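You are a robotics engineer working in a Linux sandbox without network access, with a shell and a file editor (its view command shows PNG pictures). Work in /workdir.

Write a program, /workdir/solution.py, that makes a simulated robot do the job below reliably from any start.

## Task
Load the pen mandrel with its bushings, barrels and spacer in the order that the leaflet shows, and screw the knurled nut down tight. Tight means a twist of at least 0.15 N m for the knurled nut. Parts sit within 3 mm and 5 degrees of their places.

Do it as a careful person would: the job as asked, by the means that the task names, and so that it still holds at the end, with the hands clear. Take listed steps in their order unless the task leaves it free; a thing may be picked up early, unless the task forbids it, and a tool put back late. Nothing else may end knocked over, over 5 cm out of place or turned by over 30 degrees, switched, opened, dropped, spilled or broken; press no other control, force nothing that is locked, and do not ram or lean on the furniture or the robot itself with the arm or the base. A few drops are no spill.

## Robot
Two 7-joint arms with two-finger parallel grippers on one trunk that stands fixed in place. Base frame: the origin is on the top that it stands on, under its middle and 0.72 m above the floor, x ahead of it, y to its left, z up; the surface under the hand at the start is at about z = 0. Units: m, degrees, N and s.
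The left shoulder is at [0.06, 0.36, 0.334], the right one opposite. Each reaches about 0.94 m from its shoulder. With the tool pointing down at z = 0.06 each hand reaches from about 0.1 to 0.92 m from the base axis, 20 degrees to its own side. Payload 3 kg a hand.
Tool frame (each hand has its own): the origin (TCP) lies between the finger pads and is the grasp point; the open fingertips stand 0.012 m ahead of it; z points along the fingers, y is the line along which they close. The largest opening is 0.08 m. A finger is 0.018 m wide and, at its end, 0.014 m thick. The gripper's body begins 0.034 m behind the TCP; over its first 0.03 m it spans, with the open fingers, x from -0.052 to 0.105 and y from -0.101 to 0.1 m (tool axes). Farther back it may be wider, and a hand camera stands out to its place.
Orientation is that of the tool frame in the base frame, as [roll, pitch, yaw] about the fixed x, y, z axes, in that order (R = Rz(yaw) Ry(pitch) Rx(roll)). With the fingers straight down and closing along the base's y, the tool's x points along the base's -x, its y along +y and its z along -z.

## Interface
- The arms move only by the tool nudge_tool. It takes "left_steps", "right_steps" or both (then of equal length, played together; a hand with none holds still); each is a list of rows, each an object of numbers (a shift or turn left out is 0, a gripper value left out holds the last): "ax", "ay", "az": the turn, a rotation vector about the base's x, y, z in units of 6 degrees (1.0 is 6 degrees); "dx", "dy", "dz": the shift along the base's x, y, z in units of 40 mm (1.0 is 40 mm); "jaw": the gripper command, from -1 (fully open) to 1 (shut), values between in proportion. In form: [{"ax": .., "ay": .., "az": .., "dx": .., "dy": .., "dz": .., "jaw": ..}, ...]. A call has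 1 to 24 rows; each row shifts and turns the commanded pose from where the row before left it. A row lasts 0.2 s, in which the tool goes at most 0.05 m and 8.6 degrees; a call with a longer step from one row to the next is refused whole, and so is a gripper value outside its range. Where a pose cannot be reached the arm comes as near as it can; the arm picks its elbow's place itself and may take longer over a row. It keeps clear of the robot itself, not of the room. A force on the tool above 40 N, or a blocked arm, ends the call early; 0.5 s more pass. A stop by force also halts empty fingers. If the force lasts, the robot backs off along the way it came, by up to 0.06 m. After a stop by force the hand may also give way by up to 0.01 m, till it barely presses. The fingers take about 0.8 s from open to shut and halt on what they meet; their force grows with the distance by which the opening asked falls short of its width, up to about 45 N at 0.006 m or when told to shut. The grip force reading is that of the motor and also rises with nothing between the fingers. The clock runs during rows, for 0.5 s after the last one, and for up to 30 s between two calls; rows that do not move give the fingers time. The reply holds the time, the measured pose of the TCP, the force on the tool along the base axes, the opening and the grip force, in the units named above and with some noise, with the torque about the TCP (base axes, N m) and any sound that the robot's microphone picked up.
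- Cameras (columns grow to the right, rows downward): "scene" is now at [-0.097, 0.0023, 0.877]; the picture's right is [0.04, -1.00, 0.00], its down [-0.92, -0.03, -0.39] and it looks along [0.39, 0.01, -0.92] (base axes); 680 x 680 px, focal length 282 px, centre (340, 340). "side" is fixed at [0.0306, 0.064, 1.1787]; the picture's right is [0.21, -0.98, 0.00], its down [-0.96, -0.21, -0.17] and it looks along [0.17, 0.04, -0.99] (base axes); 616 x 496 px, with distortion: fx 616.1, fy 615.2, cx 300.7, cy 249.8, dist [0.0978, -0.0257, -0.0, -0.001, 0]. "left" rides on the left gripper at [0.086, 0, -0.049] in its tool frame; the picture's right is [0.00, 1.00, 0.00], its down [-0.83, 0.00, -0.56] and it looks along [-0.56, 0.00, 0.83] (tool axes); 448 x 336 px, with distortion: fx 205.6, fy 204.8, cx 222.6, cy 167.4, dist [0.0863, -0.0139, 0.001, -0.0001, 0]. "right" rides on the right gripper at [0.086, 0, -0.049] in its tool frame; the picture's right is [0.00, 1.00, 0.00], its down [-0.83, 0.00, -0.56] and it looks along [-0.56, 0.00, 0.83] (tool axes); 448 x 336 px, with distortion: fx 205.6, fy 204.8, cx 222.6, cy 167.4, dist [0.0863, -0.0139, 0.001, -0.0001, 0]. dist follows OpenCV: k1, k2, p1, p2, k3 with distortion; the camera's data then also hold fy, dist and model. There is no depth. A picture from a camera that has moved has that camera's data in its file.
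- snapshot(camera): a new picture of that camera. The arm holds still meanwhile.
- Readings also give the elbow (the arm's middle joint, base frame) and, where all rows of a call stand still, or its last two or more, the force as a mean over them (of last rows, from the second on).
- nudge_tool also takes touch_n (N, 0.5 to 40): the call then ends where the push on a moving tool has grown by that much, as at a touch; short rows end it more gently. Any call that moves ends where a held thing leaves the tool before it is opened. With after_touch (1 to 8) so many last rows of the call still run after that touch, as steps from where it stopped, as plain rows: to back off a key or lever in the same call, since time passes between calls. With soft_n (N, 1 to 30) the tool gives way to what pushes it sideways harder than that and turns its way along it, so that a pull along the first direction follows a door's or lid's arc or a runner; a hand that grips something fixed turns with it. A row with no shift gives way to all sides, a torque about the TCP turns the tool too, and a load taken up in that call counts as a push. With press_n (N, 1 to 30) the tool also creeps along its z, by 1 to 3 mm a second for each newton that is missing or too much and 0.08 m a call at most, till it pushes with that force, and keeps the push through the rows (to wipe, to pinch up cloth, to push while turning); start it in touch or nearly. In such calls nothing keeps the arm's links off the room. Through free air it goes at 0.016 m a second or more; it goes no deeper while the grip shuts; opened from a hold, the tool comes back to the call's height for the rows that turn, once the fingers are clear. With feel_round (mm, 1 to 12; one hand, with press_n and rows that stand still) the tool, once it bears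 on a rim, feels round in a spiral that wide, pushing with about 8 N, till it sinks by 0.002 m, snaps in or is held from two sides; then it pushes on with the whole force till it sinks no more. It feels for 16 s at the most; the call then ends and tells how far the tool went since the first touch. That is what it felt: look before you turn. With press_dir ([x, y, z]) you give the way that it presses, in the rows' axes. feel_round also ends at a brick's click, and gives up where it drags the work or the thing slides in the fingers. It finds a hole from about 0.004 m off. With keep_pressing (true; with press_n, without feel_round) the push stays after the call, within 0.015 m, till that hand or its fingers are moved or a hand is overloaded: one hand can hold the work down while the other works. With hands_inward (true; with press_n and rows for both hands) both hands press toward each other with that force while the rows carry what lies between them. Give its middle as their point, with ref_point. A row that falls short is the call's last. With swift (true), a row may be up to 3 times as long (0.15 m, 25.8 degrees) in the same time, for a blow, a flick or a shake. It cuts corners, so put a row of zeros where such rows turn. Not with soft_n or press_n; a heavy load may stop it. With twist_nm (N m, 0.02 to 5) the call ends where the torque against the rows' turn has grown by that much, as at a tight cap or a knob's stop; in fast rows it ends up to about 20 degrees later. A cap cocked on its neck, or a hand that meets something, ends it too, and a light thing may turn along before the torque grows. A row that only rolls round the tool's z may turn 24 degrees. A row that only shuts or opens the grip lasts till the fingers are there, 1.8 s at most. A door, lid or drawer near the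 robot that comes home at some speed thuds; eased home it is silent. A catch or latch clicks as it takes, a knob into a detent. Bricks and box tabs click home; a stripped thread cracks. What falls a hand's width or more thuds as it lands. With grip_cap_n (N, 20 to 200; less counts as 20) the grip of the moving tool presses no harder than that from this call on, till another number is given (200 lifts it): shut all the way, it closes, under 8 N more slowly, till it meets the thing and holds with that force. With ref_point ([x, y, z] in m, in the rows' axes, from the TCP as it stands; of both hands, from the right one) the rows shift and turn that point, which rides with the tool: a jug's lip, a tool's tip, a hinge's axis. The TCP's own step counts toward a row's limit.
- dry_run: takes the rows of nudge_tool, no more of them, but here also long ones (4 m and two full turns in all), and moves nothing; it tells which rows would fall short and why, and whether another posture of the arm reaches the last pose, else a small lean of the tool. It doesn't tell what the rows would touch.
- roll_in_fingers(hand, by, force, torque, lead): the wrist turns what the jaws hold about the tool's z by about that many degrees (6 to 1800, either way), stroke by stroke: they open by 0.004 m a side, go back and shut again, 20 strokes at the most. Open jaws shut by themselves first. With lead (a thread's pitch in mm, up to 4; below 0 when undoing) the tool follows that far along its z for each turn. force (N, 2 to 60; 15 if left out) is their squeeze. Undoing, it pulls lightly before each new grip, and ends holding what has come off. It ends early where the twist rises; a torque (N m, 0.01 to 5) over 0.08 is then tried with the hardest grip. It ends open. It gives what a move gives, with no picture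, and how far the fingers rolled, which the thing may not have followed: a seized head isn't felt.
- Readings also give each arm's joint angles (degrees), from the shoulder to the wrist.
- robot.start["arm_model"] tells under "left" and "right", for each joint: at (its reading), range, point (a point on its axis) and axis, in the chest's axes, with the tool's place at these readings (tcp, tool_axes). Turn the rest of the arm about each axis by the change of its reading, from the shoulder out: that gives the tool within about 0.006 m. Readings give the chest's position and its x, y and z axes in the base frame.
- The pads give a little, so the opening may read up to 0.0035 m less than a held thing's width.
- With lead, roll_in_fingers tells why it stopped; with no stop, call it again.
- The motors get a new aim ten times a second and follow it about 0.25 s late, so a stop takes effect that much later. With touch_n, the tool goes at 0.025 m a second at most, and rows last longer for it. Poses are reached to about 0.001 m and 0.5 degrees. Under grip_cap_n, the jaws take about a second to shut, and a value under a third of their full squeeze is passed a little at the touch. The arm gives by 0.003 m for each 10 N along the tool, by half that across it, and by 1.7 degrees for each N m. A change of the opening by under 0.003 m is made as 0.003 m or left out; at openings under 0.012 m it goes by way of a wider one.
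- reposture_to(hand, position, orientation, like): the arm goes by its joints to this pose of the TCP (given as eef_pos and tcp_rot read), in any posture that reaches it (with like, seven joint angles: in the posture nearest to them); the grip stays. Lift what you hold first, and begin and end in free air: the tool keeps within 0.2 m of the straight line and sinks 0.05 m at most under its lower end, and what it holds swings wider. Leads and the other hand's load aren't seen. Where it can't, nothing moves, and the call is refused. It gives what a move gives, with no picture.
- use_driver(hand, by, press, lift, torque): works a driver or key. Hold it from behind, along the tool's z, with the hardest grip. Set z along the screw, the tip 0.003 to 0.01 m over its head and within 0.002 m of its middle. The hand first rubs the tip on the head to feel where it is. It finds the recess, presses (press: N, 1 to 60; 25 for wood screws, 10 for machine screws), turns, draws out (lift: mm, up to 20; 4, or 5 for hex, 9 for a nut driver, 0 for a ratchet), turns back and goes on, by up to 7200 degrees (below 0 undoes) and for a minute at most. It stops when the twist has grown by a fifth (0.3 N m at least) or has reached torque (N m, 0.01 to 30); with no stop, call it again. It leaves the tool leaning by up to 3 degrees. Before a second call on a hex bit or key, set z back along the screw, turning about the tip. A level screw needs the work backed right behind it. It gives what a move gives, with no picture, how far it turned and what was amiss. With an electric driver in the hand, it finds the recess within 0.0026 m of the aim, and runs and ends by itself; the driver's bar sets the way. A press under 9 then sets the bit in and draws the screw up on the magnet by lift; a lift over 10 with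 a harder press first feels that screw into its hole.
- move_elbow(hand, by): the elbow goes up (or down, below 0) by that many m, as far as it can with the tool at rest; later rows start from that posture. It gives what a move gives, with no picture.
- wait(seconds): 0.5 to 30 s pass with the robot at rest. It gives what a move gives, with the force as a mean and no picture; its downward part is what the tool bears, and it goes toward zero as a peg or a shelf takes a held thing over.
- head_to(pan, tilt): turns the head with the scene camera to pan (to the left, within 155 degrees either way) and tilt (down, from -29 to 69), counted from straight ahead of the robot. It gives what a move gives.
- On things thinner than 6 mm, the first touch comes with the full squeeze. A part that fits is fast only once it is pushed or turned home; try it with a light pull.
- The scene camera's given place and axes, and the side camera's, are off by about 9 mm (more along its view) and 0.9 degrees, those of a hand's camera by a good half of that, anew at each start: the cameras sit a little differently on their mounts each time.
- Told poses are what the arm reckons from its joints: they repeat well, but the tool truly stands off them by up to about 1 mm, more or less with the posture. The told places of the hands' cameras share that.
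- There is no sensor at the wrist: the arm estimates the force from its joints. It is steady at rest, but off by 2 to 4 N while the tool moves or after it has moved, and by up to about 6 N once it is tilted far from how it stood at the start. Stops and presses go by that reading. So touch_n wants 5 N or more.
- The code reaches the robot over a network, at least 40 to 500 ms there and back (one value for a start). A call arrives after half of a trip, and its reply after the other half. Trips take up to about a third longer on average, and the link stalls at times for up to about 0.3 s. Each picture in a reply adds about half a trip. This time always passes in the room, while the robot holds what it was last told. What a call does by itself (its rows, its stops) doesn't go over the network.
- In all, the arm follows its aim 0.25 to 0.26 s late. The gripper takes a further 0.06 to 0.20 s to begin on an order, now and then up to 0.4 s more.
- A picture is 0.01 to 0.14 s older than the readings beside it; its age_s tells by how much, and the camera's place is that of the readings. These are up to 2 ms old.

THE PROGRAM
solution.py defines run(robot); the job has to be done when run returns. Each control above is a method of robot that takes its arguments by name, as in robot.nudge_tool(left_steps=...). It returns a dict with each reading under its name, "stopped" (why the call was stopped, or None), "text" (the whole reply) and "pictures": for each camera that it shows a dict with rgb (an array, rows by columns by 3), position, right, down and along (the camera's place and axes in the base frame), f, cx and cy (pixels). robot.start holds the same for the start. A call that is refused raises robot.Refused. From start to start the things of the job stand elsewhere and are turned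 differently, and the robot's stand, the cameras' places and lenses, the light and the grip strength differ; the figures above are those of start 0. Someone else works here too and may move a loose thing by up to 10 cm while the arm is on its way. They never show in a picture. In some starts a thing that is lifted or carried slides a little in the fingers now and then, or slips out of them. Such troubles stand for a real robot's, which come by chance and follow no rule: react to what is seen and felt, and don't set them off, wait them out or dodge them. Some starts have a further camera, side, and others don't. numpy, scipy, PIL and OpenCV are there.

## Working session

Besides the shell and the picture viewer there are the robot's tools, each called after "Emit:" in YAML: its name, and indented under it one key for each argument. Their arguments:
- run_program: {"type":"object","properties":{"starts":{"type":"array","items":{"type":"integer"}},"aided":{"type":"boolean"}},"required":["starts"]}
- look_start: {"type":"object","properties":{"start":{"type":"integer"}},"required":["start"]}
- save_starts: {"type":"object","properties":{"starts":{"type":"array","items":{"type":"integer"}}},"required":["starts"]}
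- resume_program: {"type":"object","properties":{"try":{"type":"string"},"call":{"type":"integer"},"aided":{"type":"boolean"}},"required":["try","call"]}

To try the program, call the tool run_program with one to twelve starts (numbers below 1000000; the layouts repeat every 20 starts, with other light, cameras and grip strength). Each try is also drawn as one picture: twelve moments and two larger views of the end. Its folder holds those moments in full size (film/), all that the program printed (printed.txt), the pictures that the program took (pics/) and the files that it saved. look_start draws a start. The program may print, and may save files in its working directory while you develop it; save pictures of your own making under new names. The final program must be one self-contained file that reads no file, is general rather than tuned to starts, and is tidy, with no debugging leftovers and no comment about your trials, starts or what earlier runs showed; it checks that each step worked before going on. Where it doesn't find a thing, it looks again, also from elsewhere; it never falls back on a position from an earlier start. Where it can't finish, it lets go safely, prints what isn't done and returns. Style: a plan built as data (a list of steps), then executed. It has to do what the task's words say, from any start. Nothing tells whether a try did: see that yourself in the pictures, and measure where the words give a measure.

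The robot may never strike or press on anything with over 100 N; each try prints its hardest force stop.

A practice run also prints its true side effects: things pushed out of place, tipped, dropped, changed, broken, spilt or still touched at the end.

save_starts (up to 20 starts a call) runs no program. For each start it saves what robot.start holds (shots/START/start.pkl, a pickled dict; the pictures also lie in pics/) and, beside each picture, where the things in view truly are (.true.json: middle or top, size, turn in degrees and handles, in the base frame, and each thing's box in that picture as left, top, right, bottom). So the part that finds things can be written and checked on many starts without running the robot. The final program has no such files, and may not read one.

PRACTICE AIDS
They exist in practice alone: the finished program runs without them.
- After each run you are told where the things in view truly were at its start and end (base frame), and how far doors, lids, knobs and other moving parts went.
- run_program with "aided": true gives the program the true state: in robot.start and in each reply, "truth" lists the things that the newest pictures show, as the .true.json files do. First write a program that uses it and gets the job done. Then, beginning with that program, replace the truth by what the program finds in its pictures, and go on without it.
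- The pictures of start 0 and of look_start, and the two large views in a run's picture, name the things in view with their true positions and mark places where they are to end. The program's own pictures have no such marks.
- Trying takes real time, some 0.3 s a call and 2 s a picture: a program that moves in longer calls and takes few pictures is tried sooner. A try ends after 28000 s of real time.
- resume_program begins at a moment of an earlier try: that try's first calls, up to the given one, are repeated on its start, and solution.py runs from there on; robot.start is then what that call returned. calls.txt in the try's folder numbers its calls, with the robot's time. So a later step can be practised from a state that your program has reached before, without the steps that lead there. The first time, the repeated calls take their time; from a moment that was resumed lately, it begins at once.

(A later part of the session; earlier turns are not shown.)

```bash
cd /workdir; ls src dev | head -120; wc -l src/*.py; cat src/40_arm.py
```

```text
dev:
aid.py
base.py
bases.pkl
c1.py
cal.py
cal2.py
cam.py
ckpt.py
collect.py
d1.py
d2.py
d3.py
d4.py
d5.py
data.py
dryB.pkl
dryS.pkl
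dryT.pkl
e1.py
e2.py
e3.py
e4.py
e5.py
ed.py
feas.py
feas2.py
feas3.py
findbase.py
geo.py
held.pkl
held_scores.pkl
holdmaps.pkl
kin.py
leaf.py
log.py
m0.png
m1.png
map.py
map2.py
map3.py
mc
mc.py
mk.sh
mkresume.py
montage.py
mount0_left.npy
mount0_right.npy
mount1_left.npy
mount1_right.npy
mounts.pkl
nutR.npy
nuts.pkl
p1.py
probe.pkl
probe1.py
probe2.py
probe3.py
probe4.py
probe5.py
probe6.py
reg.py
rodlook.py
show.py
sim.py
solution_043.py
solution_049.py
solution_052.py
src_043
src_047
src_049
src_052
sum.py
t1.py
t10.py
t11.py
t12.py
t13.py
t14.py
t15.py
t16.py
t17.py
t18.py
t19.py
t2.py
t20.py
t21.py
t22.py
t23.py
t24.py
t25.py
t26.py
t27.py
t28.py
t29.py
t3.py
t30.py
t31.py
t32.py
t33.py
t34.py
t35.py
t36.py
t37.py
t38.py
t39.py
t4.py
t40.py
t41.py
t42.py
t5.py
t50.py
t51.py
t52.py
t53.py
t54.py
t55.py
t56.py
t57.py
t6.py
   63 src/00_head.py
  292 src/10_geom.py
  113 src/20_view.py
   53 src/25_scene.py
   84 src/27_calib.py
  229 src/30_parts.py
  201 src/40_arm.py
  156 src/45_grasps.py
  674 src/50_job.py
 1865 total


# ------------------------------------------------------------------------------------------
# The arms
# ------------------------------------------------------------------------------------------

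EMPTY_PACE, CARRYING_PACE = 0.04, 0.022     # metres a row


class Trouble(Exception):
    """A step did not work."""


class Lost(Trouble):
    """A search of the whole bench has not found a part."""


class Link:
    """The line to the robot; it keeps the newest readings."""

    def __init__(self, robot):
        self.robot, self.readings = robot, robot.start

    def call(self, control, **arguments):
        try:
            reply = getattr(self.robot, control)(**arguments)
        except self.robot.Refused as refusal:
            raise Trouble(f"{control} was refused: {refusal}") from refusal
        if "left_eef_pos" in reply:
            self.readings = reply
        return reply


def rows_along(positions, attitudes):
    """Rows for nudge_tool that lead from the first place and attitude through the others, and the
    attitude at their end. The robot drops very small steps, so they are whole tenths of a mm and a degree."""
    rows, reached = [], Rotation.from_matrix(attitudes[0])
    for shift, attitude in zip(np.diff(positions.round(4), axis=0), Rotation.from_matrix(attitudes[1:])):
        step = (attitude * reached.inv()).as_rotvec(degrees=True).round(1)
        reached = Rotation.from_rotvec(step, degrees=True) * reached
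        rows.append(dict(zip(("dx", "dy", "dz", "ax", "ay", "az"), np.r_[shift / 0.04, step / 6].tolist())))
    return rows, reached.as_matrix()


class Arm:
    def __init__(self, link, side):
        self.link, self.side = link, side
        start = link.readings
        self.chain = Chain(start["arm_model"][side], np.array(start["chest position"]))
        self.camera_place = (start["pictures"][side]["position"] - self.position) @ self.axes
        self.camera_axes = self.axes.T @ camera_axes(start["pictures"][side])
        self.mount = np.zeros(6)        # how the camera truly sits off its told place
        self.bench = None               # the bench's colour in its camera
        self.last_yaw = 0.0             # keeps count of whole turns
        self.aim = self.position, self.axes
        self.pace = EMPTY_PACE
        self.trail = []                 # the way back to the parking place
        self.held_back = False          # whether its last move fell short
        mirror = self.chain.mirror
        self.parking = np.array([0.38, 0.50 * mirror, 0.38, 24 * mirror, 0])
        self.parked = np.array([-24, -38, 0, 147, 0, 71, 0], float)
        self.midway = np.array([0.33, 0.05 * mirror, TRAVEL_HEIGHT, -49 * mirror, 0])    # where detours lead
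        way = between(self.parking, self.midway, np.linspace(0, 1, 12), self.chain.shoulder)
        self.midway_posture = self.chain.track(self.parked, way)[0][-1]

    def reading(self, name):
        return np.array(self.link.readings[f"{self.side}_{name}"], float)

    @property
    def position(self):
        return self.reading("eef_pos")

    @property
    def axes(self):
        return Rotation.from_euler("xyz", self.reading("tcp_rot"), degrees=True).as_matrix()

    @property
    def joints(self):
        return self.reading("joint angles")

    @property
    def opening(self):
        return float(self.reading("gripper_width"))

    @property
    def twist(self):
        """The torque on the tool about the upright, anticlockwise from above."""
        return self.reading("torque")[2]

    @property
    def pose(self):
        return self.as_pose(self.position, self.axes)

    def as_pose(self, position, axes):
        x, y, z = axes.T
        yaw = self.last_yaw + wrap(np.degrees(np.arctan2(-y[0], y[1])) - self.last_yaw)
        return np.r_[position, yaw, np.degrees(np.arctan2(x[2], -z[2]))]

    def facing(self, points):
        """The heading from the shoulder to these points."""
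        outward = points[..., :2] - self.chain.shoulder[:2]
        return np.degrees(np.arctan2(outward[..., 1], outward[..., 0]))

    def strain(self, points):
        """How far these points lie off the distance from the shoulder at which the arm works best."""
        return np.abs(np.linalg.norm(points[..., :2] - self.chain.shoulder[:2], axis=-1) - 0.47)

    def gaps_along(self, way, obstacles):
        """The arm's clearance all along a way that leads straight from here through these poses."""
        poses = [between(start, goal, np.linspace(0, 1, 17)[1:]) for start, goal in zip([self.pose, *way], way)]
        postures = self.chain.track(self.joints, np.concatenate(poses))[0]
        return clearance(*self.chain.spheres(postures, self.opening), obstacles)

    def look(self):
        return View(self.link.call("snapshot", camera=self.side)["pictures"][self.side], self)

    def control(self, name, **arguments):
        """A control that moves this arm by itself."""
        reply = self.link.call(name, hand=self.side, **arguments)
        self.aim = self.position, self.axes
        return reply

    def play(self, positions, attitudes, **options):
        """Lead the tool through places and attitudes, a row each; tells why it was stopped, if it was."""
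        for first in range(0, len(positions), 22):
            places, axes = positions[first:first + 22], attitudes[first:first + 22]
            rows, reached = rows_along(np.vstack([self.aim[0], places]), np.concatenate([self.aim[1][None], axes]))
            stopped = self.link.call("nudge_tool", **{f"{self.side}_steps": rows + [{}]}, **options)["stopped"]
            self.last_yaw = self.pose[3]
            askew = np.degrees(Rotation.from_matrix(self.axes @ reached.T).magnitude())
            self.held_back = not stopped and (np.linalg.norm(self.position - places[-1]) > 0.006 or askew > 3)
            if stopped or self.held_back:
                self.aim = self.position, self.axes
                return stopped or "it fell short"
            self.aim = places[-1], reached
        return None

    def try_move(self, goal, pivot=None, pace=None, **options):
        start, pace = self.as_pose(*self.aim), pace or self.pace
        fine = between(start, goal, np.linspace(0, 1, 21), pivot)
        length = np.linalg.norm(np.diff(fine[:, :3], axis=0), axis=1).max() * 20
        count = int(max(length / pace, np.linalg.norm(fine[-1, 3:] - fine[0, 3:]) / 7)) + 1
        poses = between(start, goal, np.arange(1, count + 1) / count, pivot)
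        return self.play(poses[:, :3], tool_axes(poses), **options)

    def move(self, goal, pivot=None, pace=None, **options):
        stopped = self.try_move(goal, pivot, pace, **options)
        if stopped:
            raise Trouble(f"the {self.side} hand did not get where it was sent: {stopped}")

    def shift(self, steps, **options):
        """Shift the tool from its aim by these steps, a row each."""
        return self.play(self.aim[0] + np.cumsum(steps, axis=0), np.tile(self.aim[1], (len(steps), 1, 1)), **options)

    def sink(self, by, pace=0.01, **options):
        """Straight down, or up for a value below 0."""
        count, line = int(abs(by) / pace) + 1, self.aim[0][:2]
        stopped = self.shift([-by / count * UP] * count, **options)
        if stopped and "touch_n" in options:        # a touch leaves the aim on the line
            self.aim = np.r_[line, self.aim[0][2]], self.aim[1]
        return stopped

    def set_opening(self, opening):
        rows = [{"jaw": float(1 - opening / 0.04)}]
        for _ in range(3):
            if not self.link.call("nudge_tool", **{f"{self.side}_steps": rows})["stopped"]:
                return
            self.aim = self.position, self.axes

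    def swivel(self, posture):
        """Change the posture in small steps, so that the tool hardly stirs."""
        start, (position, axes) = self.joints, self.aim
        place = dict(position=position.tolist(),
                     orientation=Rotation.from_matrix(axes).as_euler("xyz", degrees=True).tolist())
        count = int(np.ceil((np.abs(posture - start).max() - 4) / 25))
        for step in range(1, count + 1):
            like = start + (posture - start) * step / count
            self.held_back = True
            stopped = self.control("reposture_to", like=like.tolist(), **place)["stopped"]
            if stopped:
                raise Trouble(f"the {self.side} arm could not change its posture: {stopped}")
            self.aim, self.held_back = (position, axes), False

    def travel(self, hover, posture):
        """Across to a hover pose, swinging round the shoulder, and into a posture."""
        self.trail.append([self.pose, self.joints, None])
        self.move(hover, self.chain.shoulder)
        if np.linalg.norm(self.position - hover[:3]) > 0.002:
            self.aim = self.position, self.axes
        self.trail[-1][2] = self.joints
        self.swivel(posture)

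    def retrace(self):
        """Undo the last travel."""
        pose, posture, arrival = self.trail[-1]
        if arrival is not None:
            with suppress(Trouble):
                self.swivel(arrival)
        self.move(pose, self.chain.shoulder)
        self.trail.pop()
        self.swivel(posture)
```

```bash
cd /workdir; cat src/45_grasps.py; cat dev/ed.py; cat dev/mk.sh
```

```text
# ------------------------------------------------------------------------------------------
# Grasps
# ------------------------------------------------------------------------------------------

def lowest_tcp(tilt):
    """The height of the TCP over a surface at which the fingertips just clear it."""
    return FINGERTIP * np.cos(np.radians(tilt)) + 0.009 * np.abs(np.sin(np.radians(tilt))) + 0.0015


@dataclass
class Grasps:
    """Ways to take a part that is this wide between the pads: the hand's poses, the tilt at which each
    would put it down or on the rod, and whether it is fit for the rod."""
    span: float
    opening: float
    poses: np.ndarray
    merits: np.ndarray
    tilts: np.ndarray
    for_rod: np.ndarray


CRAMPED_TILTS = np.arange(-45, 66, 5.0)
MERE_MOVE = -35         # the merit of a grasp that leaves a fallen part lying


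def combinations(*choices):
    return [values.ravel() for values in np.meshgrid(*choices)]


def grasps_at(part, span, opening, places, yaw, tilt, merits, put, for_rod):
    """The grasps at these places, with the fingertips clear of the floor and the palm clear of the part."""
    heights = np.maximum(places[:, 2], part.floor + lowest_tcp(tilt) + 0.004 * (part.floor > 0.01))
    poses, palm = np.c_[places[:, :2], heights, yaw, tilt], gripper_spheres(opening, 1)[6:28]
    centres = poses[:, None, :3] + palm[:, :3] @ np.swapaxes(tool_axes(poses), -1, -2)
    clear = (distance(centres, [part.obstacle]) - palm[:, 3]).min(1) > 0.002
    return Grasps(span, opening, poses[clear], (merits - 0.12 * np.abs(tilt))[clear], put[clear], for_rod[clear])


def side_grasps(part, cramped):
    """Grasps across a part's bore at any tilt, and many more for a cramped place. On a fallen part,
    those that can stand it up again are preferred."""
    kind, lying = part.kind, part.lean == 90
    if lying or kind.square:
        faces = part.yaw + np.arange(-540, 541, 180 if lying else 90)
        skews = np.arange(-32, 33, 8) if cramped else (0, -12, 12)
    else:
        faces, skews = np.arange(-360, 360, 7.5 if cramped else 10.0), (0,)
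    leeway = kind.height / 2 if lying else 0.012 if kind.square else 0.007      # how far off its middle it still holds
    face, skew, tilt, aside = combinations(faces, skews, CRAMPED_TILTS if cramped else np.arange(-40, 61, 10.0),
                                           np.linspace(-1, 1, 7 if kind.square else 5) if cramped else (0,))

    lean = part.lean * (np.cos(np.radians(face - part.yaw)) if lying else 1)
    choices = np.stack([tilt - lean + turns * (360 if kind.hub else 180) for turns in (-1, 0, 1)])
    limited = np.clip(choices, np.minimum(tilt, -40 if kind.square else -30), np.maximum(tilt, 50))
    best = np.abs(choices - limited).argmin(0)[None]
    upright, put = np.take_along_axis(choices, best, 0)[0], np.take_along_axis(limited, best, 0)[0]
    useful = (np.abs(upright - put) <= 11) | ((part.lean == 180) & (np.abs(put - tilt) >= 80))

    offset, lift = aside * leeway, kind.square * (kind.height / 2 - 0.008)
    if lying and kind.square:       # a barrel is stood up by the end that is to be its top
        top = np.sign(tilt - put)
        offset, lift = offset if cramped else 0.010 * top * useful, 0
        useful &= offset * top > 0.005
        aside = np.maximum(np.abs(offset) - 0.010, 0) / (leeway - 0.010)
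    for_rod = useful & (np.abs(upright - put) < 1) & (np.abs(skew) < 20) & (np.abs(put) < 55) & (np.abs(aside) < 0.7)
    if kind.hub:
        for_rod &= (tilt == 0) & (aside == 0)
    return grasps_at(part, kind.width, kind.width * (1.32 if kind.square else 1) + 0.012,
                     part.centre + heading(face) * offset[:, None] + lift * UP, face + skew, tilt,
                     -0.3 * np.abs(skew) - 14 * aside ** 2 + MERE_MOVE * ~useful, np.where(useful, put, tilt), for_rod)


def end_grasps(part):
    """Grasps on the ends of a fallen part, to move it from where its sides can't be got at."""
    kind = part.kind
    face, skew, tilt, aside = combinations(part.yaw + np.arange(-450, 451, 180), np.arange(-30, 31, 7.5), CRAMPED_TILTS,
                                           np.linspace(-1, 1, 5))
    return grasps_at(part, kind.height, np.hypot(kind.height, kind.width) + 0.008,
                     part.centre + heading(face) * aside[:, None] * kind.width / 2, face + skew, tilt,
                     -0.3 * np.abs(skew) - 14 * aside ** 2 + MERE_MOVE, tilt, np.zeros(len(tilt), bool))


def grasps_on(part):
    """Sets of grasps on a part, the plainest first."""
    yield side_grasps(part, cramped=False)
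    yield side_grasps(part, cramped=True)
    if part.lean == 90:
        yield end_grasps(part)


@dataclass
class Take:
    """How a part is to be taken, and at which tilt it then goes on the rod or the bench."""
    part: Part
    arm: Arm
    reach: Reach
    span: float
    opening: float
    tilt: float
    for_rod: bool


class Hold:
    """A part as it sits in an arm's fingers: its centre and axes in the tool frame."""

    def __init__(self, arm, part):
        self.arm, self.kind, self.span = arm, part.kind, arm.opening
        self.centre = (part.centre - arm.position) @ arm.axes * [1, 0, 1]
        self.axes = arm.axes.T @ part.axes
        if part.kind.square or part.lean == 90:
            flat = np.abs(self.axes[1]).argmax()    # the pads bring one of its axes into line
            line = self.axes[:, flat] * np.sign(self.axes[1, flat])
            self.axes = Rotation.align_vectors([[0, 1, 0]], [line])[0].as_matrix() @ self.axes

    @property
    def lost(self):
        return self.arm.opening < min(self.kind.width, self.kind.height) / 2

    @property
    def tip(self):
        """The middle of the part's lower end."""
        bore = self.arm.axes @ self.axes[:, 2]
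        return self.arm.position + self.arm.axes @ self.centre - np.sign(bore[2]) * bore * self.kind.height / 2

    def resting(self, spot, yaw, tilt):
        """The hand's pose at which the part touches the bench at this spot."""
        pose = np.array([*spot, yaw, tilt])
        centre, axes = tool_axes(pose) @ self.centre, tool_axes(pose) @ self.axes
        pose[:2] -= centre[:2]
        pose[2] = max(self.kind.underside(axes[:, 2]) - centre[2], lowest_tcp(tilt) - 0.0005)
        return pose

    def let_fall(self, pose):
        """The part as it would come to rest on the bench from this pose of the hand."""
        centre, axes = pose[:3] + tool_axes(pose) @ self.centre, tool_axes(pose) @ self.axes
        lean = 90 * round(np.degrees(np.arccos(np.clip(axes[2, 2], -1, 1))) / 90)
        ahead = axes[:, 2 if lean == 90 else 0]
        centre[2] = (self.kind.width if lean == 90 else self.kind.height) / 2
        yaw = np.degrees(np.arctan2(ahead[1], ahead[0]))
        return Part(self.kind, centre, yaw, lean if lean == 90 or self.kind.hub else 0)

    def check(self):
        """Feel whether the part is still there, and look how far it has slid down in the fingers.
        A barrel in a tilted hand may also sit farther out, the way the fingers point."""
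        if self.lost:
            raise Trouble(f"the {self.kind.name} has slipped out")
        view = self.arm.look().study([], self.arm.bench)
        slides, shifts = combinations(np.arange(9) * 0.001, np.arange(-2, 11) * 0.0009 if self.kind.square else (0,))
        shifts = np.outer(shifts, view.tool[:, 2] * [1, 1, 0])
        centres, aside = view.tcp + view.tool @ self.centre + shifts - np.outer(slides, UP), np.hypot(*shifts.T[:2])
        axes = np.tile(view.tool @ self.axes, (len(centres), 1, 1))
        scores = likeness(self.kind, centres, axes, [view], 0.0007) - 15 * (slides + aside)
        if scores.max() > scores[(slides < 0.0015) & (aside < 0.0006)].max() + 0.1:
            self.centre = (centres[scores.argmax()] - view.tcp) @ view.tool
def sub(f,a,b):
    f={'h':'src/00_head.py','g':'src/10_geom.py','v':'src/20_view.py','s':'src/25_scene.py','c':'src/27_calib.py','p':'src/30_parts.py','a':'src/40_arm.py','r':'src/45_grasps.py','j':'src/50_job.py'}.get(f,f)
    f='/workdir/'+f; s=open(f).read(); assert s.count(a)==1,(f,s.count(a),a); open(f,'w').write(s.replace(a,b))
def cut(f,a,z,b):
    """replace from the start of a up to (not including) z"""
    f={'h':'src/00_head.py','g':'src/10_geom.py','v':'src/20_view.py','s':'src/25_scene.py','c':'src/27_calib.py','p':'src/30_parts.py','a':'src/40_arm.py','r':'src/45_grasps.py','j':'src/50_job.py'}.get(f,f)
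    f='/workdir/'+f; s=open(f).read(); assert s.count(a)==1,(f,s.count(a),a); i=s.index(a); j=s.index(z,i+1) if z else len(s); open(f,'w').write(s[:i]+b+s[j:])
#!/bin/bash
cd /workdir; cat src/*.py "$@" > solution.py && python -c "import solution" && python -m pyflakes solution.py 2>/dev/null | head
```

```bash
cd /workdir; sed -n 1,340p src/50_job.py
```

```text
# ------------------------------------------------------------------------------------------
# The job
# ------------------------------------------------------------------------------------------

ORDER = (STEEL, WALNUT, BRASS, MAPLE, STEEL, SPACER, NUT)       # as the leaflet shows it
LOWEST_AT_ROD = 0.160                                           # lower down, the rod meets the palm
NEAR_LOOKS = ((0.15, 0.0), (0.35, 0.0), (0.35, 0.25), (0.18, 0.20))     # on the left, and mirrored
FAR_LOOKS = ((0.30, 0.45), (0.52, 0.42), (0.52, 0.20), (0.0, 0.16), (0.30, 0.65), (0.08, 0.58))
NUT_START = ROD_TOP - 0.002                                     # where the nut meets the thread
NUT_GRIP = 0.195                                                # the pads cover the nut all its way down
STROKE = -35.0 * np.arange(1, 8)                                # the stops of one stroke on the nut
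PINCH_OPENING = 0.07                                            # the fingers pass the barrels at this opening
BARREL_DRAG = 2.0                                               # how far the nut turns the barrels as it tightens
TIGHT = 0.15                                                    # N m
OUTLINE_CONTRAST = 0.13                                         # a part shows more, the bare rod less
PECKS = [(0, 0)] + [(radius * np.cos(angle), radius * np.sin(angle)) for radius, count in ((0.0013, 6), (0.0026, 12))
                    for angle in np.arange(count) * 2 * np.pi / count]


class Job:
    def __init__(self, robot):
        self.link = Link(robot)
        self.arms = [Arm(self.link, "left"), Arm(self.link, "right")]
        self.loader = None      # the arm that works at the rod
        self.at_rod = False     # whether a part has been brought over the rod and may be on it
        self.foot = None        # [x, y, yaw] of the mandrel
        self.leaflet = None     # [x, y, yaw] of the leaflet's lower edge
        self.parts = []         # the loose parts
        self.loaded = []        # the kinds on the rod, from below
        self.held = None        # the part in the fingers
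        self.thread_left = 0.0  # how far the nut may still be from its seat
        self.views = []         # the views from which the cameras were calibrated
        self.aimed = None       # the arm and the pose of the reach under way
        self.failed = []        # the reaches that did not work
        self.mirages = []       # the places where a part was sighted but the fingers found none
        self.troubled = False   # whether the last attempt at a step has failed

    # -- getting about ---------------------------------------------------------------------

    @property
    def rod(self):
        return self.foot * [1, 1, 0]

    @property
    def seat(self):
        return COLLAR_TOP + sum(kind.height for kind in self.loaded)

    @property
    def bench_grid(self):
        """Where parts are sought; the mandrel stands in the middle of the bench's width."""
        return grid([0.27, self.rod[1]], [0.40, BENCH_WIDTH / 2 - 0.02], 0.002, 0.01)

    def other(self, arm):
        return self.arms[arm is self.arms[0]]

    def mandrel(self, loaded):
        """The foot, the rod and the parts on it, as obstacles."""
        axes, seat = turn(UP, self.foot[2]), COLLAR_TOP
        shapes = [box(self.rod + FOOT[2] / 2 * UP, FOOT, axes),
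                  capsule(self.rod, self.rod + (COLLAR_TOP - 0.008) * UP, 0.009),
                  capsule(self.rod, self.rod + (ROD_TOP - 0.003) * UP, 0.004)]
        for kind in loaded:
            shapes.append(box(self.rod + (seat + kind.height / 2) * UP, [kind.width, kind.width, kind.height], axes))
            seat += kind.height
        return shapes

    def room(self, arm):
        """What this arm must keep clear of, but for the mandrel and the parts; the other arm is parked."""
        other = self.other(arm)
        return (CAMERA_POST + WALL_AND_SHELF + beside_bench(self.rod[1]) + arm.chain.stand() + other.chain.stand()
                + other.chain.body(other.parked) + [leaflet_obstacle(self.leaflet)])

    def obstacles(self, arm, but=None, loaded=None):
        parts = [part.obstacle for part in self.parts if part is not but]
        return self.room(arm) + self.mandrel(loaded or self.loaded) + parts

    def plan(self, arm, poses, merits, opening, obstacles, detour=True, least=LEAST_CLEARANCE):
        """The best reach of an arm to one of these poses, directly or by a detour."""
        twist = np.abs(poses[:, 3] - arm.facing(poses))
        merits = merits - 0.01 * twist
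        for failed_arm, pose in self.failed:
            merits = merits - 12 * (failed_arm is arm) * (np.abs(poses - pose) < [0.02, 0.02, 0.02, 25, 15]).all(1)
        usable = np.flatnonzero(twist < 205)
        poses, obstacles = poses[usable], obstacles + self.arms[0].chain.keep_out() + self.arms[1].chain.keep_out()
        hovers, room = ways_down(poses, gripper_spheres(opening, arm.chain.mirror), obstacles, least)
        task = poses, hovers, room, merits[usable], opening, obstacles, least
        reaches = find_reaches(arm.chain, arm.joints, arm.pose, *task)[:1]
        if detour and not (reaches and reaches[0].merit > -10):
            reaches += [replace(reach, merit=reach.merit - 3, detour=True)
                        for reach in find_reaches(arm.chain, arm.midway_posture, arm.midway, *task)]
        best = max(reaches, key=lambda reach: reach.merit, default=None)
        return best and replace(best, choice=usable[best.choice])

    def go(self, arm, reach):
        """Bring an arm to a reach's hover pose, with the other arm out of the way."""
        self.park(self.other(arm))
        if reach.detour:
            self.withdraw(arm, arm.midway, arm.midway_posture)
        self.aimed = arm, reach.pose
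        arm.travel(reach.hover, reach.posture)
        if np.abs(arm.joints - reach.posture).max() > 15:
            raise Trouble(f"the {arm.side} arm did not take the planned posture")

    def check_way(self, arm, way, obstacles, least=0.0):
        if arm.gaps_along(way, obstacles).min() < least:
            raise Trouble(f"the {arm.side} hand's way is not free")

    def rise(self, arm):
        """Bring a hand up from wherever it has stopped: straight off the rod, else by the freest slant.
        Where the robot holds it back from itself, it gives way towards the open."""
        for _ in range(4):
            pose = arm.pose
            if np.linalg.norm((pose[:3] - self.rod)[:2]) < 0.03 and pose[2] < TRAVEL_HEIGHT - 0.015:
                goals = [hover_over(pose)]
            else:
                way = (arm.midway - pose) * [1, 1, 0, 0, 0]
                goals = hovers_over(pose) + arm.held_back * way * 0.03 / max(np.linalg.norm(way), 0.03)
            obstacles = self.obstacles(arm)
            if not arm.try_move(max(goals, key=lambda goal: np.minimum(arm.gaps_along([goal], obstacles), 0.01).sum())):
                return
        raise Trouble(f"the {arm.side} hand is stuck")

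    def withdraw(self, arm, pose, posture):
        """Bring an arm to a pose in the open, if need be by the way that it came."""
        while arm.trail and not self.plan(arm, pose[None], 0, arm.opening, self.obstacles(arm), detour=False):
            arm.retrace()
        arm.travel(pose, posture)

    def park(self, arm):
        if arm.trail:
            self.withdraw(arm, arm.parking, arm.parked)
            arm.trail.clear()

    def park_both(self):
        for arm in self.arms:
            arm.travel(arm.parking, arm.parked)
            arm.trail.clear()

    # -- finding things --------------------------------------------------------------------

    def find_mandrel(self):
        for pan, tilt in ((0, 65), (20, 60), (-20, 60)):
            self.link.call("head_to", pan=pan, tilt=tilt)
            view = View(self.link.call("snapshot", camera="scene")["pictures"]["scene"])
            self.foot, self.leaflet = find_foot(view), find_leaflet([view])
            if self.foot is not None and self.leaflet is not None:
                self.loader = min(self.arms, key=lambda arm: arm.strain(self.rod))
                return
        raise Trouble("the mandrel or the leaflet is not to be seen")

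    def calibrate(self):
        """See the foot from several sides with each hand; this gives the cameras' mounts and the rod's place."""
        self.views = []
        for arm in (self.other(self.loader), self.loader):
            facing, views = arm.facing(self.rod), []
            for side, opening in ((-110, 0.08), (-20, 0.05), (70, 0.03), (160, 0.05)):
                poses = np.array([[*(self.rod + heading(facing) * out)[:2], TRAVEL_HEIGHT, facing + side + off, tilt]
                                  for out in (0, 0.04, 0.08) for off in range(-30, 31, 10) for tilt in (0, 10)])
                merits = (-100 * np.linalg.norm(poses[:, :2] - self.rod[:2], axis=1)
                          - 0.1 * np.abs(poses[:, 3] - facing - side) - 0.2 * poses[:, 4])
                reach = self.plan(arm, poses, merits, 0.08, grown(self.obstacles(arm), 0.015))
                if reach:
                    self.go(arm, reach)
                    arm.set_opening(opening)
                    views.append(arm.look())
            self.fit_mount(arm, views)
            views += self.scan(arm, NEAR_LOOKS)
            self.fit_mount(arm, views)
            self.views += [(arm, view) for view in views]

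    def fit_mount(self, arm, views):
        """Fit an arm's camera to its views, and take the places of the foot and the leaflet from them."""
        fit = fit_camera(views, self.foot) if views else None
        if fit is None:
            raise Trouble(f"the {arm.side} hand's camera does not show the mandrel's foot well")
        arm.mount, self.foot = fit
        views = [view.remount(arm.mount) for view in views] + [view for _, view in self.views]
        leaflet = find_leaflet(views, self.leaflet, (0.006, 0.008, 2), (8, 13, 5))
        self.leaflet = self.leaflet if leaflet is None else leaflet

    def study(self, arm, view):
        arm.bench = view.study(self.room(arm) + self.mandrel(self.loaded), arm.bench).bench
        return view

    def look(self, arm):
        return self.study(arm, arm.look())

    def scan(self, arm, points):
        """Views of these points on the bench, mirrored to the arm's side, as far as it can give them."""
        views, limits = [], self.rod[1] + np.array([-0.4, 0.4]) * BENCH_WIDTH
        for x, y in points:
            poses = np.array([[x, np.clip(y * arm.chain.mirror, *limits), 0, yaw, tilt]
                              for yaw in range(-240, 241, 30) for tilt in (30, 20, 10, 0)])
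            camera, along = tool_axes(poses) @ arm.camera_place, tool_axes(poses) @ arm.camera_axes[:, 2]
            poses[:, :3] += along * ((TRAVEL_HEIGHT + camera[:, 2:]) / along[:, 2:]) - camera
            reach = self.plan(arm, poses, 0.1 * poses[:, 4], 0.08, self.obstacles(arm))
            if reach:
                self.go(arm, reach)
                arm.set_opening(0.08)
                views.append(self.look(arm))
        return views

    def missing(self):
        """The kinds of the loose parts whose places are not known."""
        return list((Counter(ORDER[len(self.loaded):]) - Counter(part.kind for part in self.parts)).elements())

    def update(self, views):
        """Bring the list of loose parts up to date with these views."""
        self.parts = find_parts(views, self.bench_grid, ORDER[len(self.loaded):], self.parts)

    def look_closer(self, sightings):
        """Seek what is missing close beside the known parts, and on the mandrel's foot."""
        mandrel, foot_grid = self.mandrel(self.loaded), grid(self.rod, FOOT[:2] / 2, 0.002, FOOT[2] + 0.01)
        for points, masked in ((self.bench_grid, mandrel), (foot_grid, mandrel[1:])):
            if self.missing():
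                for arm, view in sightings:
                    view.study(self.room(arm) + masked + [part.obstacle for part in self.parts], arm.bench)
                self.parts += [part for part in find_parts([view for _, view in sightings], points, self.missing(), [])
                               if part.score > SURE_SCORE or distance(part.centre, self.mirages) > 0]
        for arm, view in sightings:
            self.study(arm, view)

    def find_all(self):
        self.update([self.study(arm, view) for arm, view in self.views])
        self.look_closer(self.views)
        self.seek(lambda: not self.missing())

    def seek(self, found):
        """Look over the bench, ever farther afield, till what is sought is found."""
        sightings = []
        first = self.aimed[0] if self.aimed else self.loader
        second = self.other(first)
        for arm, points in ((first, NEAR_LOOKS), (second, NEAR_LOOKS), (second, FAR_LOOKS), (first, FAR_LOOKS)):
            if found():
                return
            sightings += [(arm, view) for view in self.scan(arm, points)]
            self.update([view for _, view in sightings])
            self.look_closer(sightings)
        if not found():
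            raise Lost(f"not to be seen: {', '.join(kind.name for kind in self.missing())}")

    def inspect(self, part):
        """Look at a part afresh, with each hand."""
        x, y = part.centre[:2]
        views = [view for arm in self.arms for view in self.scan(arm, [(x, y * arm.chain.mirror)])]
        self.parts.remove(part)
        self.update(views)

    def follow(self, part, views):
        """The part as these views show it, if the last of them shows that it is still there."""
        self.update(views if fit_part(part, views[-1:], 0.006).score > LEAST_SCORE else views[-1:])
        for seen in self.parts:
            if seen.kind is part.kind and seen.lean == part.lean and np.linalg.norm(seen.centre - part.centre) < 0.007:
                if part.lean != 90 or abs(wrap(seen.yaw - part.yaw, 360 if part.kind.hub else 180)) < 30:
                    return seen
        raise Trouble(f"the {part.kind.name} is not as it was last seen")

    # -- handling parts --------------------------------------------------------------------

    def best_take(self, part, for_rod, loaded=None, least=LEAST_CLEARANCE):
        """The best way for either hand to take a part, if there is one; the rod is loaded as it is or as told."""
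        best = None
        for grasps in grasps_on(part):
            for arm in (self.loader, self.other(self.loader)):
                fit = grasps.for_rod & for_rod & (arm is self.loader)
                merits = grasps.merits - 12 * (for_rod & ~fit) - 3 * (arm is not self.loader)
                if best is None or best.reach.merit < merits.max():
                    obstacles = self.obstacles(arm, part, loaded)
                    reach = self.plan(arm, grasps.poses, merits, grasps.opening, obstacles, least=least)
                    if reach and (best is None or reach.merit > best.reach.merit):
                        best = Take(part, arm, reach, grasps.span, grasps.opening,
                                    grasps.tilts[reach.choice], fit[reach.choice])
            if best and best.reach.merit > -16 - 10 * for_rod:
                break
        return best

    def pick(self, take):
        """Take a part, looking at it on the way down, and lift it."""
        part, arm, reach, opening = take.part, take.arm, take.reach, take.opening
        self.go(arm, reach)
        arm.set_opening(opening)
        pose, views = reach.pose.copy(), []
        for gap in (0.09, 0.035, 0):
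            views.append(self.look(arm))
            seen = self.follow(part, views)
            pose[:2] += (seen.centre - part.centre)[:2]
            pose[3] += wrap(seen.yaw - part.yaw, 90) if part.kind.square or part.lean == 90 else 0
            part = seen
            halt = reach.above(pose, max(2 * part.centre[2] - part.floor - pose[2], 0) + gap) if gap else pose
            self.check_way(arm, [halt, pose], self.obstacles(arm, part), min(reach.clearance - LEAST_CLEARANCE, 0))
            arm.move(halt, pace=None if gap else 0.01, touch_n=12)
        arm.set_opening(0)
        self.parts.remove(part)
        if abs(arm.opening - take.span + 0.001) > (0.008 if part.lean == 90 and not take.for_rod else 0.002):
            if arm.opening < 0.003:
                self.mirages.append(part.obstacle)
            arm.set_opening(opening)
            raise Trouble(f"what the fingers shut on is not the {part.kind.name}")
        self.held, arm.pace = Hold(arm, part), CARRYING_PACE
        arm.move(reach.above(pose, TRAVEL_HEIGHT - pose[2]))

    def free_spots(self, arm):
        """Places on the bench with much room round them, from which the loading hand can take a part."""
        spots = grid([0.29, self.rod[1] / 2], [0.16, 0.3], 0.02).reshape(-1, 3)
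        tall = self.room(self.loader) + self.mandrel(ORDER)
        gap = np.min([distance(spots + height * UP, tall) for height in (0.02, 0.06, 0.11, 0.2)], axis=0)
        gap = np.minimum(gap, distance(spots + 0.01 * UP, [part.obstacle for part in self.parts]) * 1.8)
        merit = np.minimum(gap, 0.13) - 0.05 * np.linalg.norm(spots - self.rod, axis=1)
        for worker in {arm, self.loader}:
            merit -= np.maximum(worker.strain(spots) - 0.08, 0) + 0.02 * worker.strain(spots)
        chosen = []
        for _ in range(20):
            spot = spots[merit.argmax()]
            merit[np.linalg.norm(spots - spot, axis=1) < 0.045] = -np.inf
            poses = np.array([[*spot[:2], lowest_tcp(0), yaw, 0] for yaw in range(-240, 241, 20)])
            reach = self.plan(self.loader, poses, 0, 0.04, self.obstacles(self.loader, loaded=ORDER))
            chosen += [spot] if reach and reach.merit > -8 else []
            if len(chosen) == 4:
                break
        return chosen

    def choose_spot(self, tilt):
        """A free spot for what the hand holds and the reach to it, at this tilt or else at a smaller one.
        A part that will not stand upright there has to lie so that it is good to take again."""
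        hold, arm = self.held, self.held.arm
        spots, yaws = self.free_spots(arm), np.arange(-330, 331, 15.0)
        poses = np.reshape([hold.resting(spot, yaw, tilt) for spot in spots for yaw in yaws], (-1, 5))
        merits, choices = -3.0 * np.repeat(np.arange(len(spots)), len(yaws)), []
        for _ in range(5):
            reach = self.plan(arm, poses, merits, hold.span + FINGER_ROOM, grown(self.obstacles(arm), 0.005))
            if reach is None:
                break
            part = hold.let_fall(reach.pose)
            again = self.best_take(part, False) if part.lean else None
            merit = reach.merit + (again.reach.merit if again else -100)
            choices.append((merit, spots[reach.choice // len(yaws)], reach))
            if not part.lean or (again and again.reach.merit > -27):
                break
```

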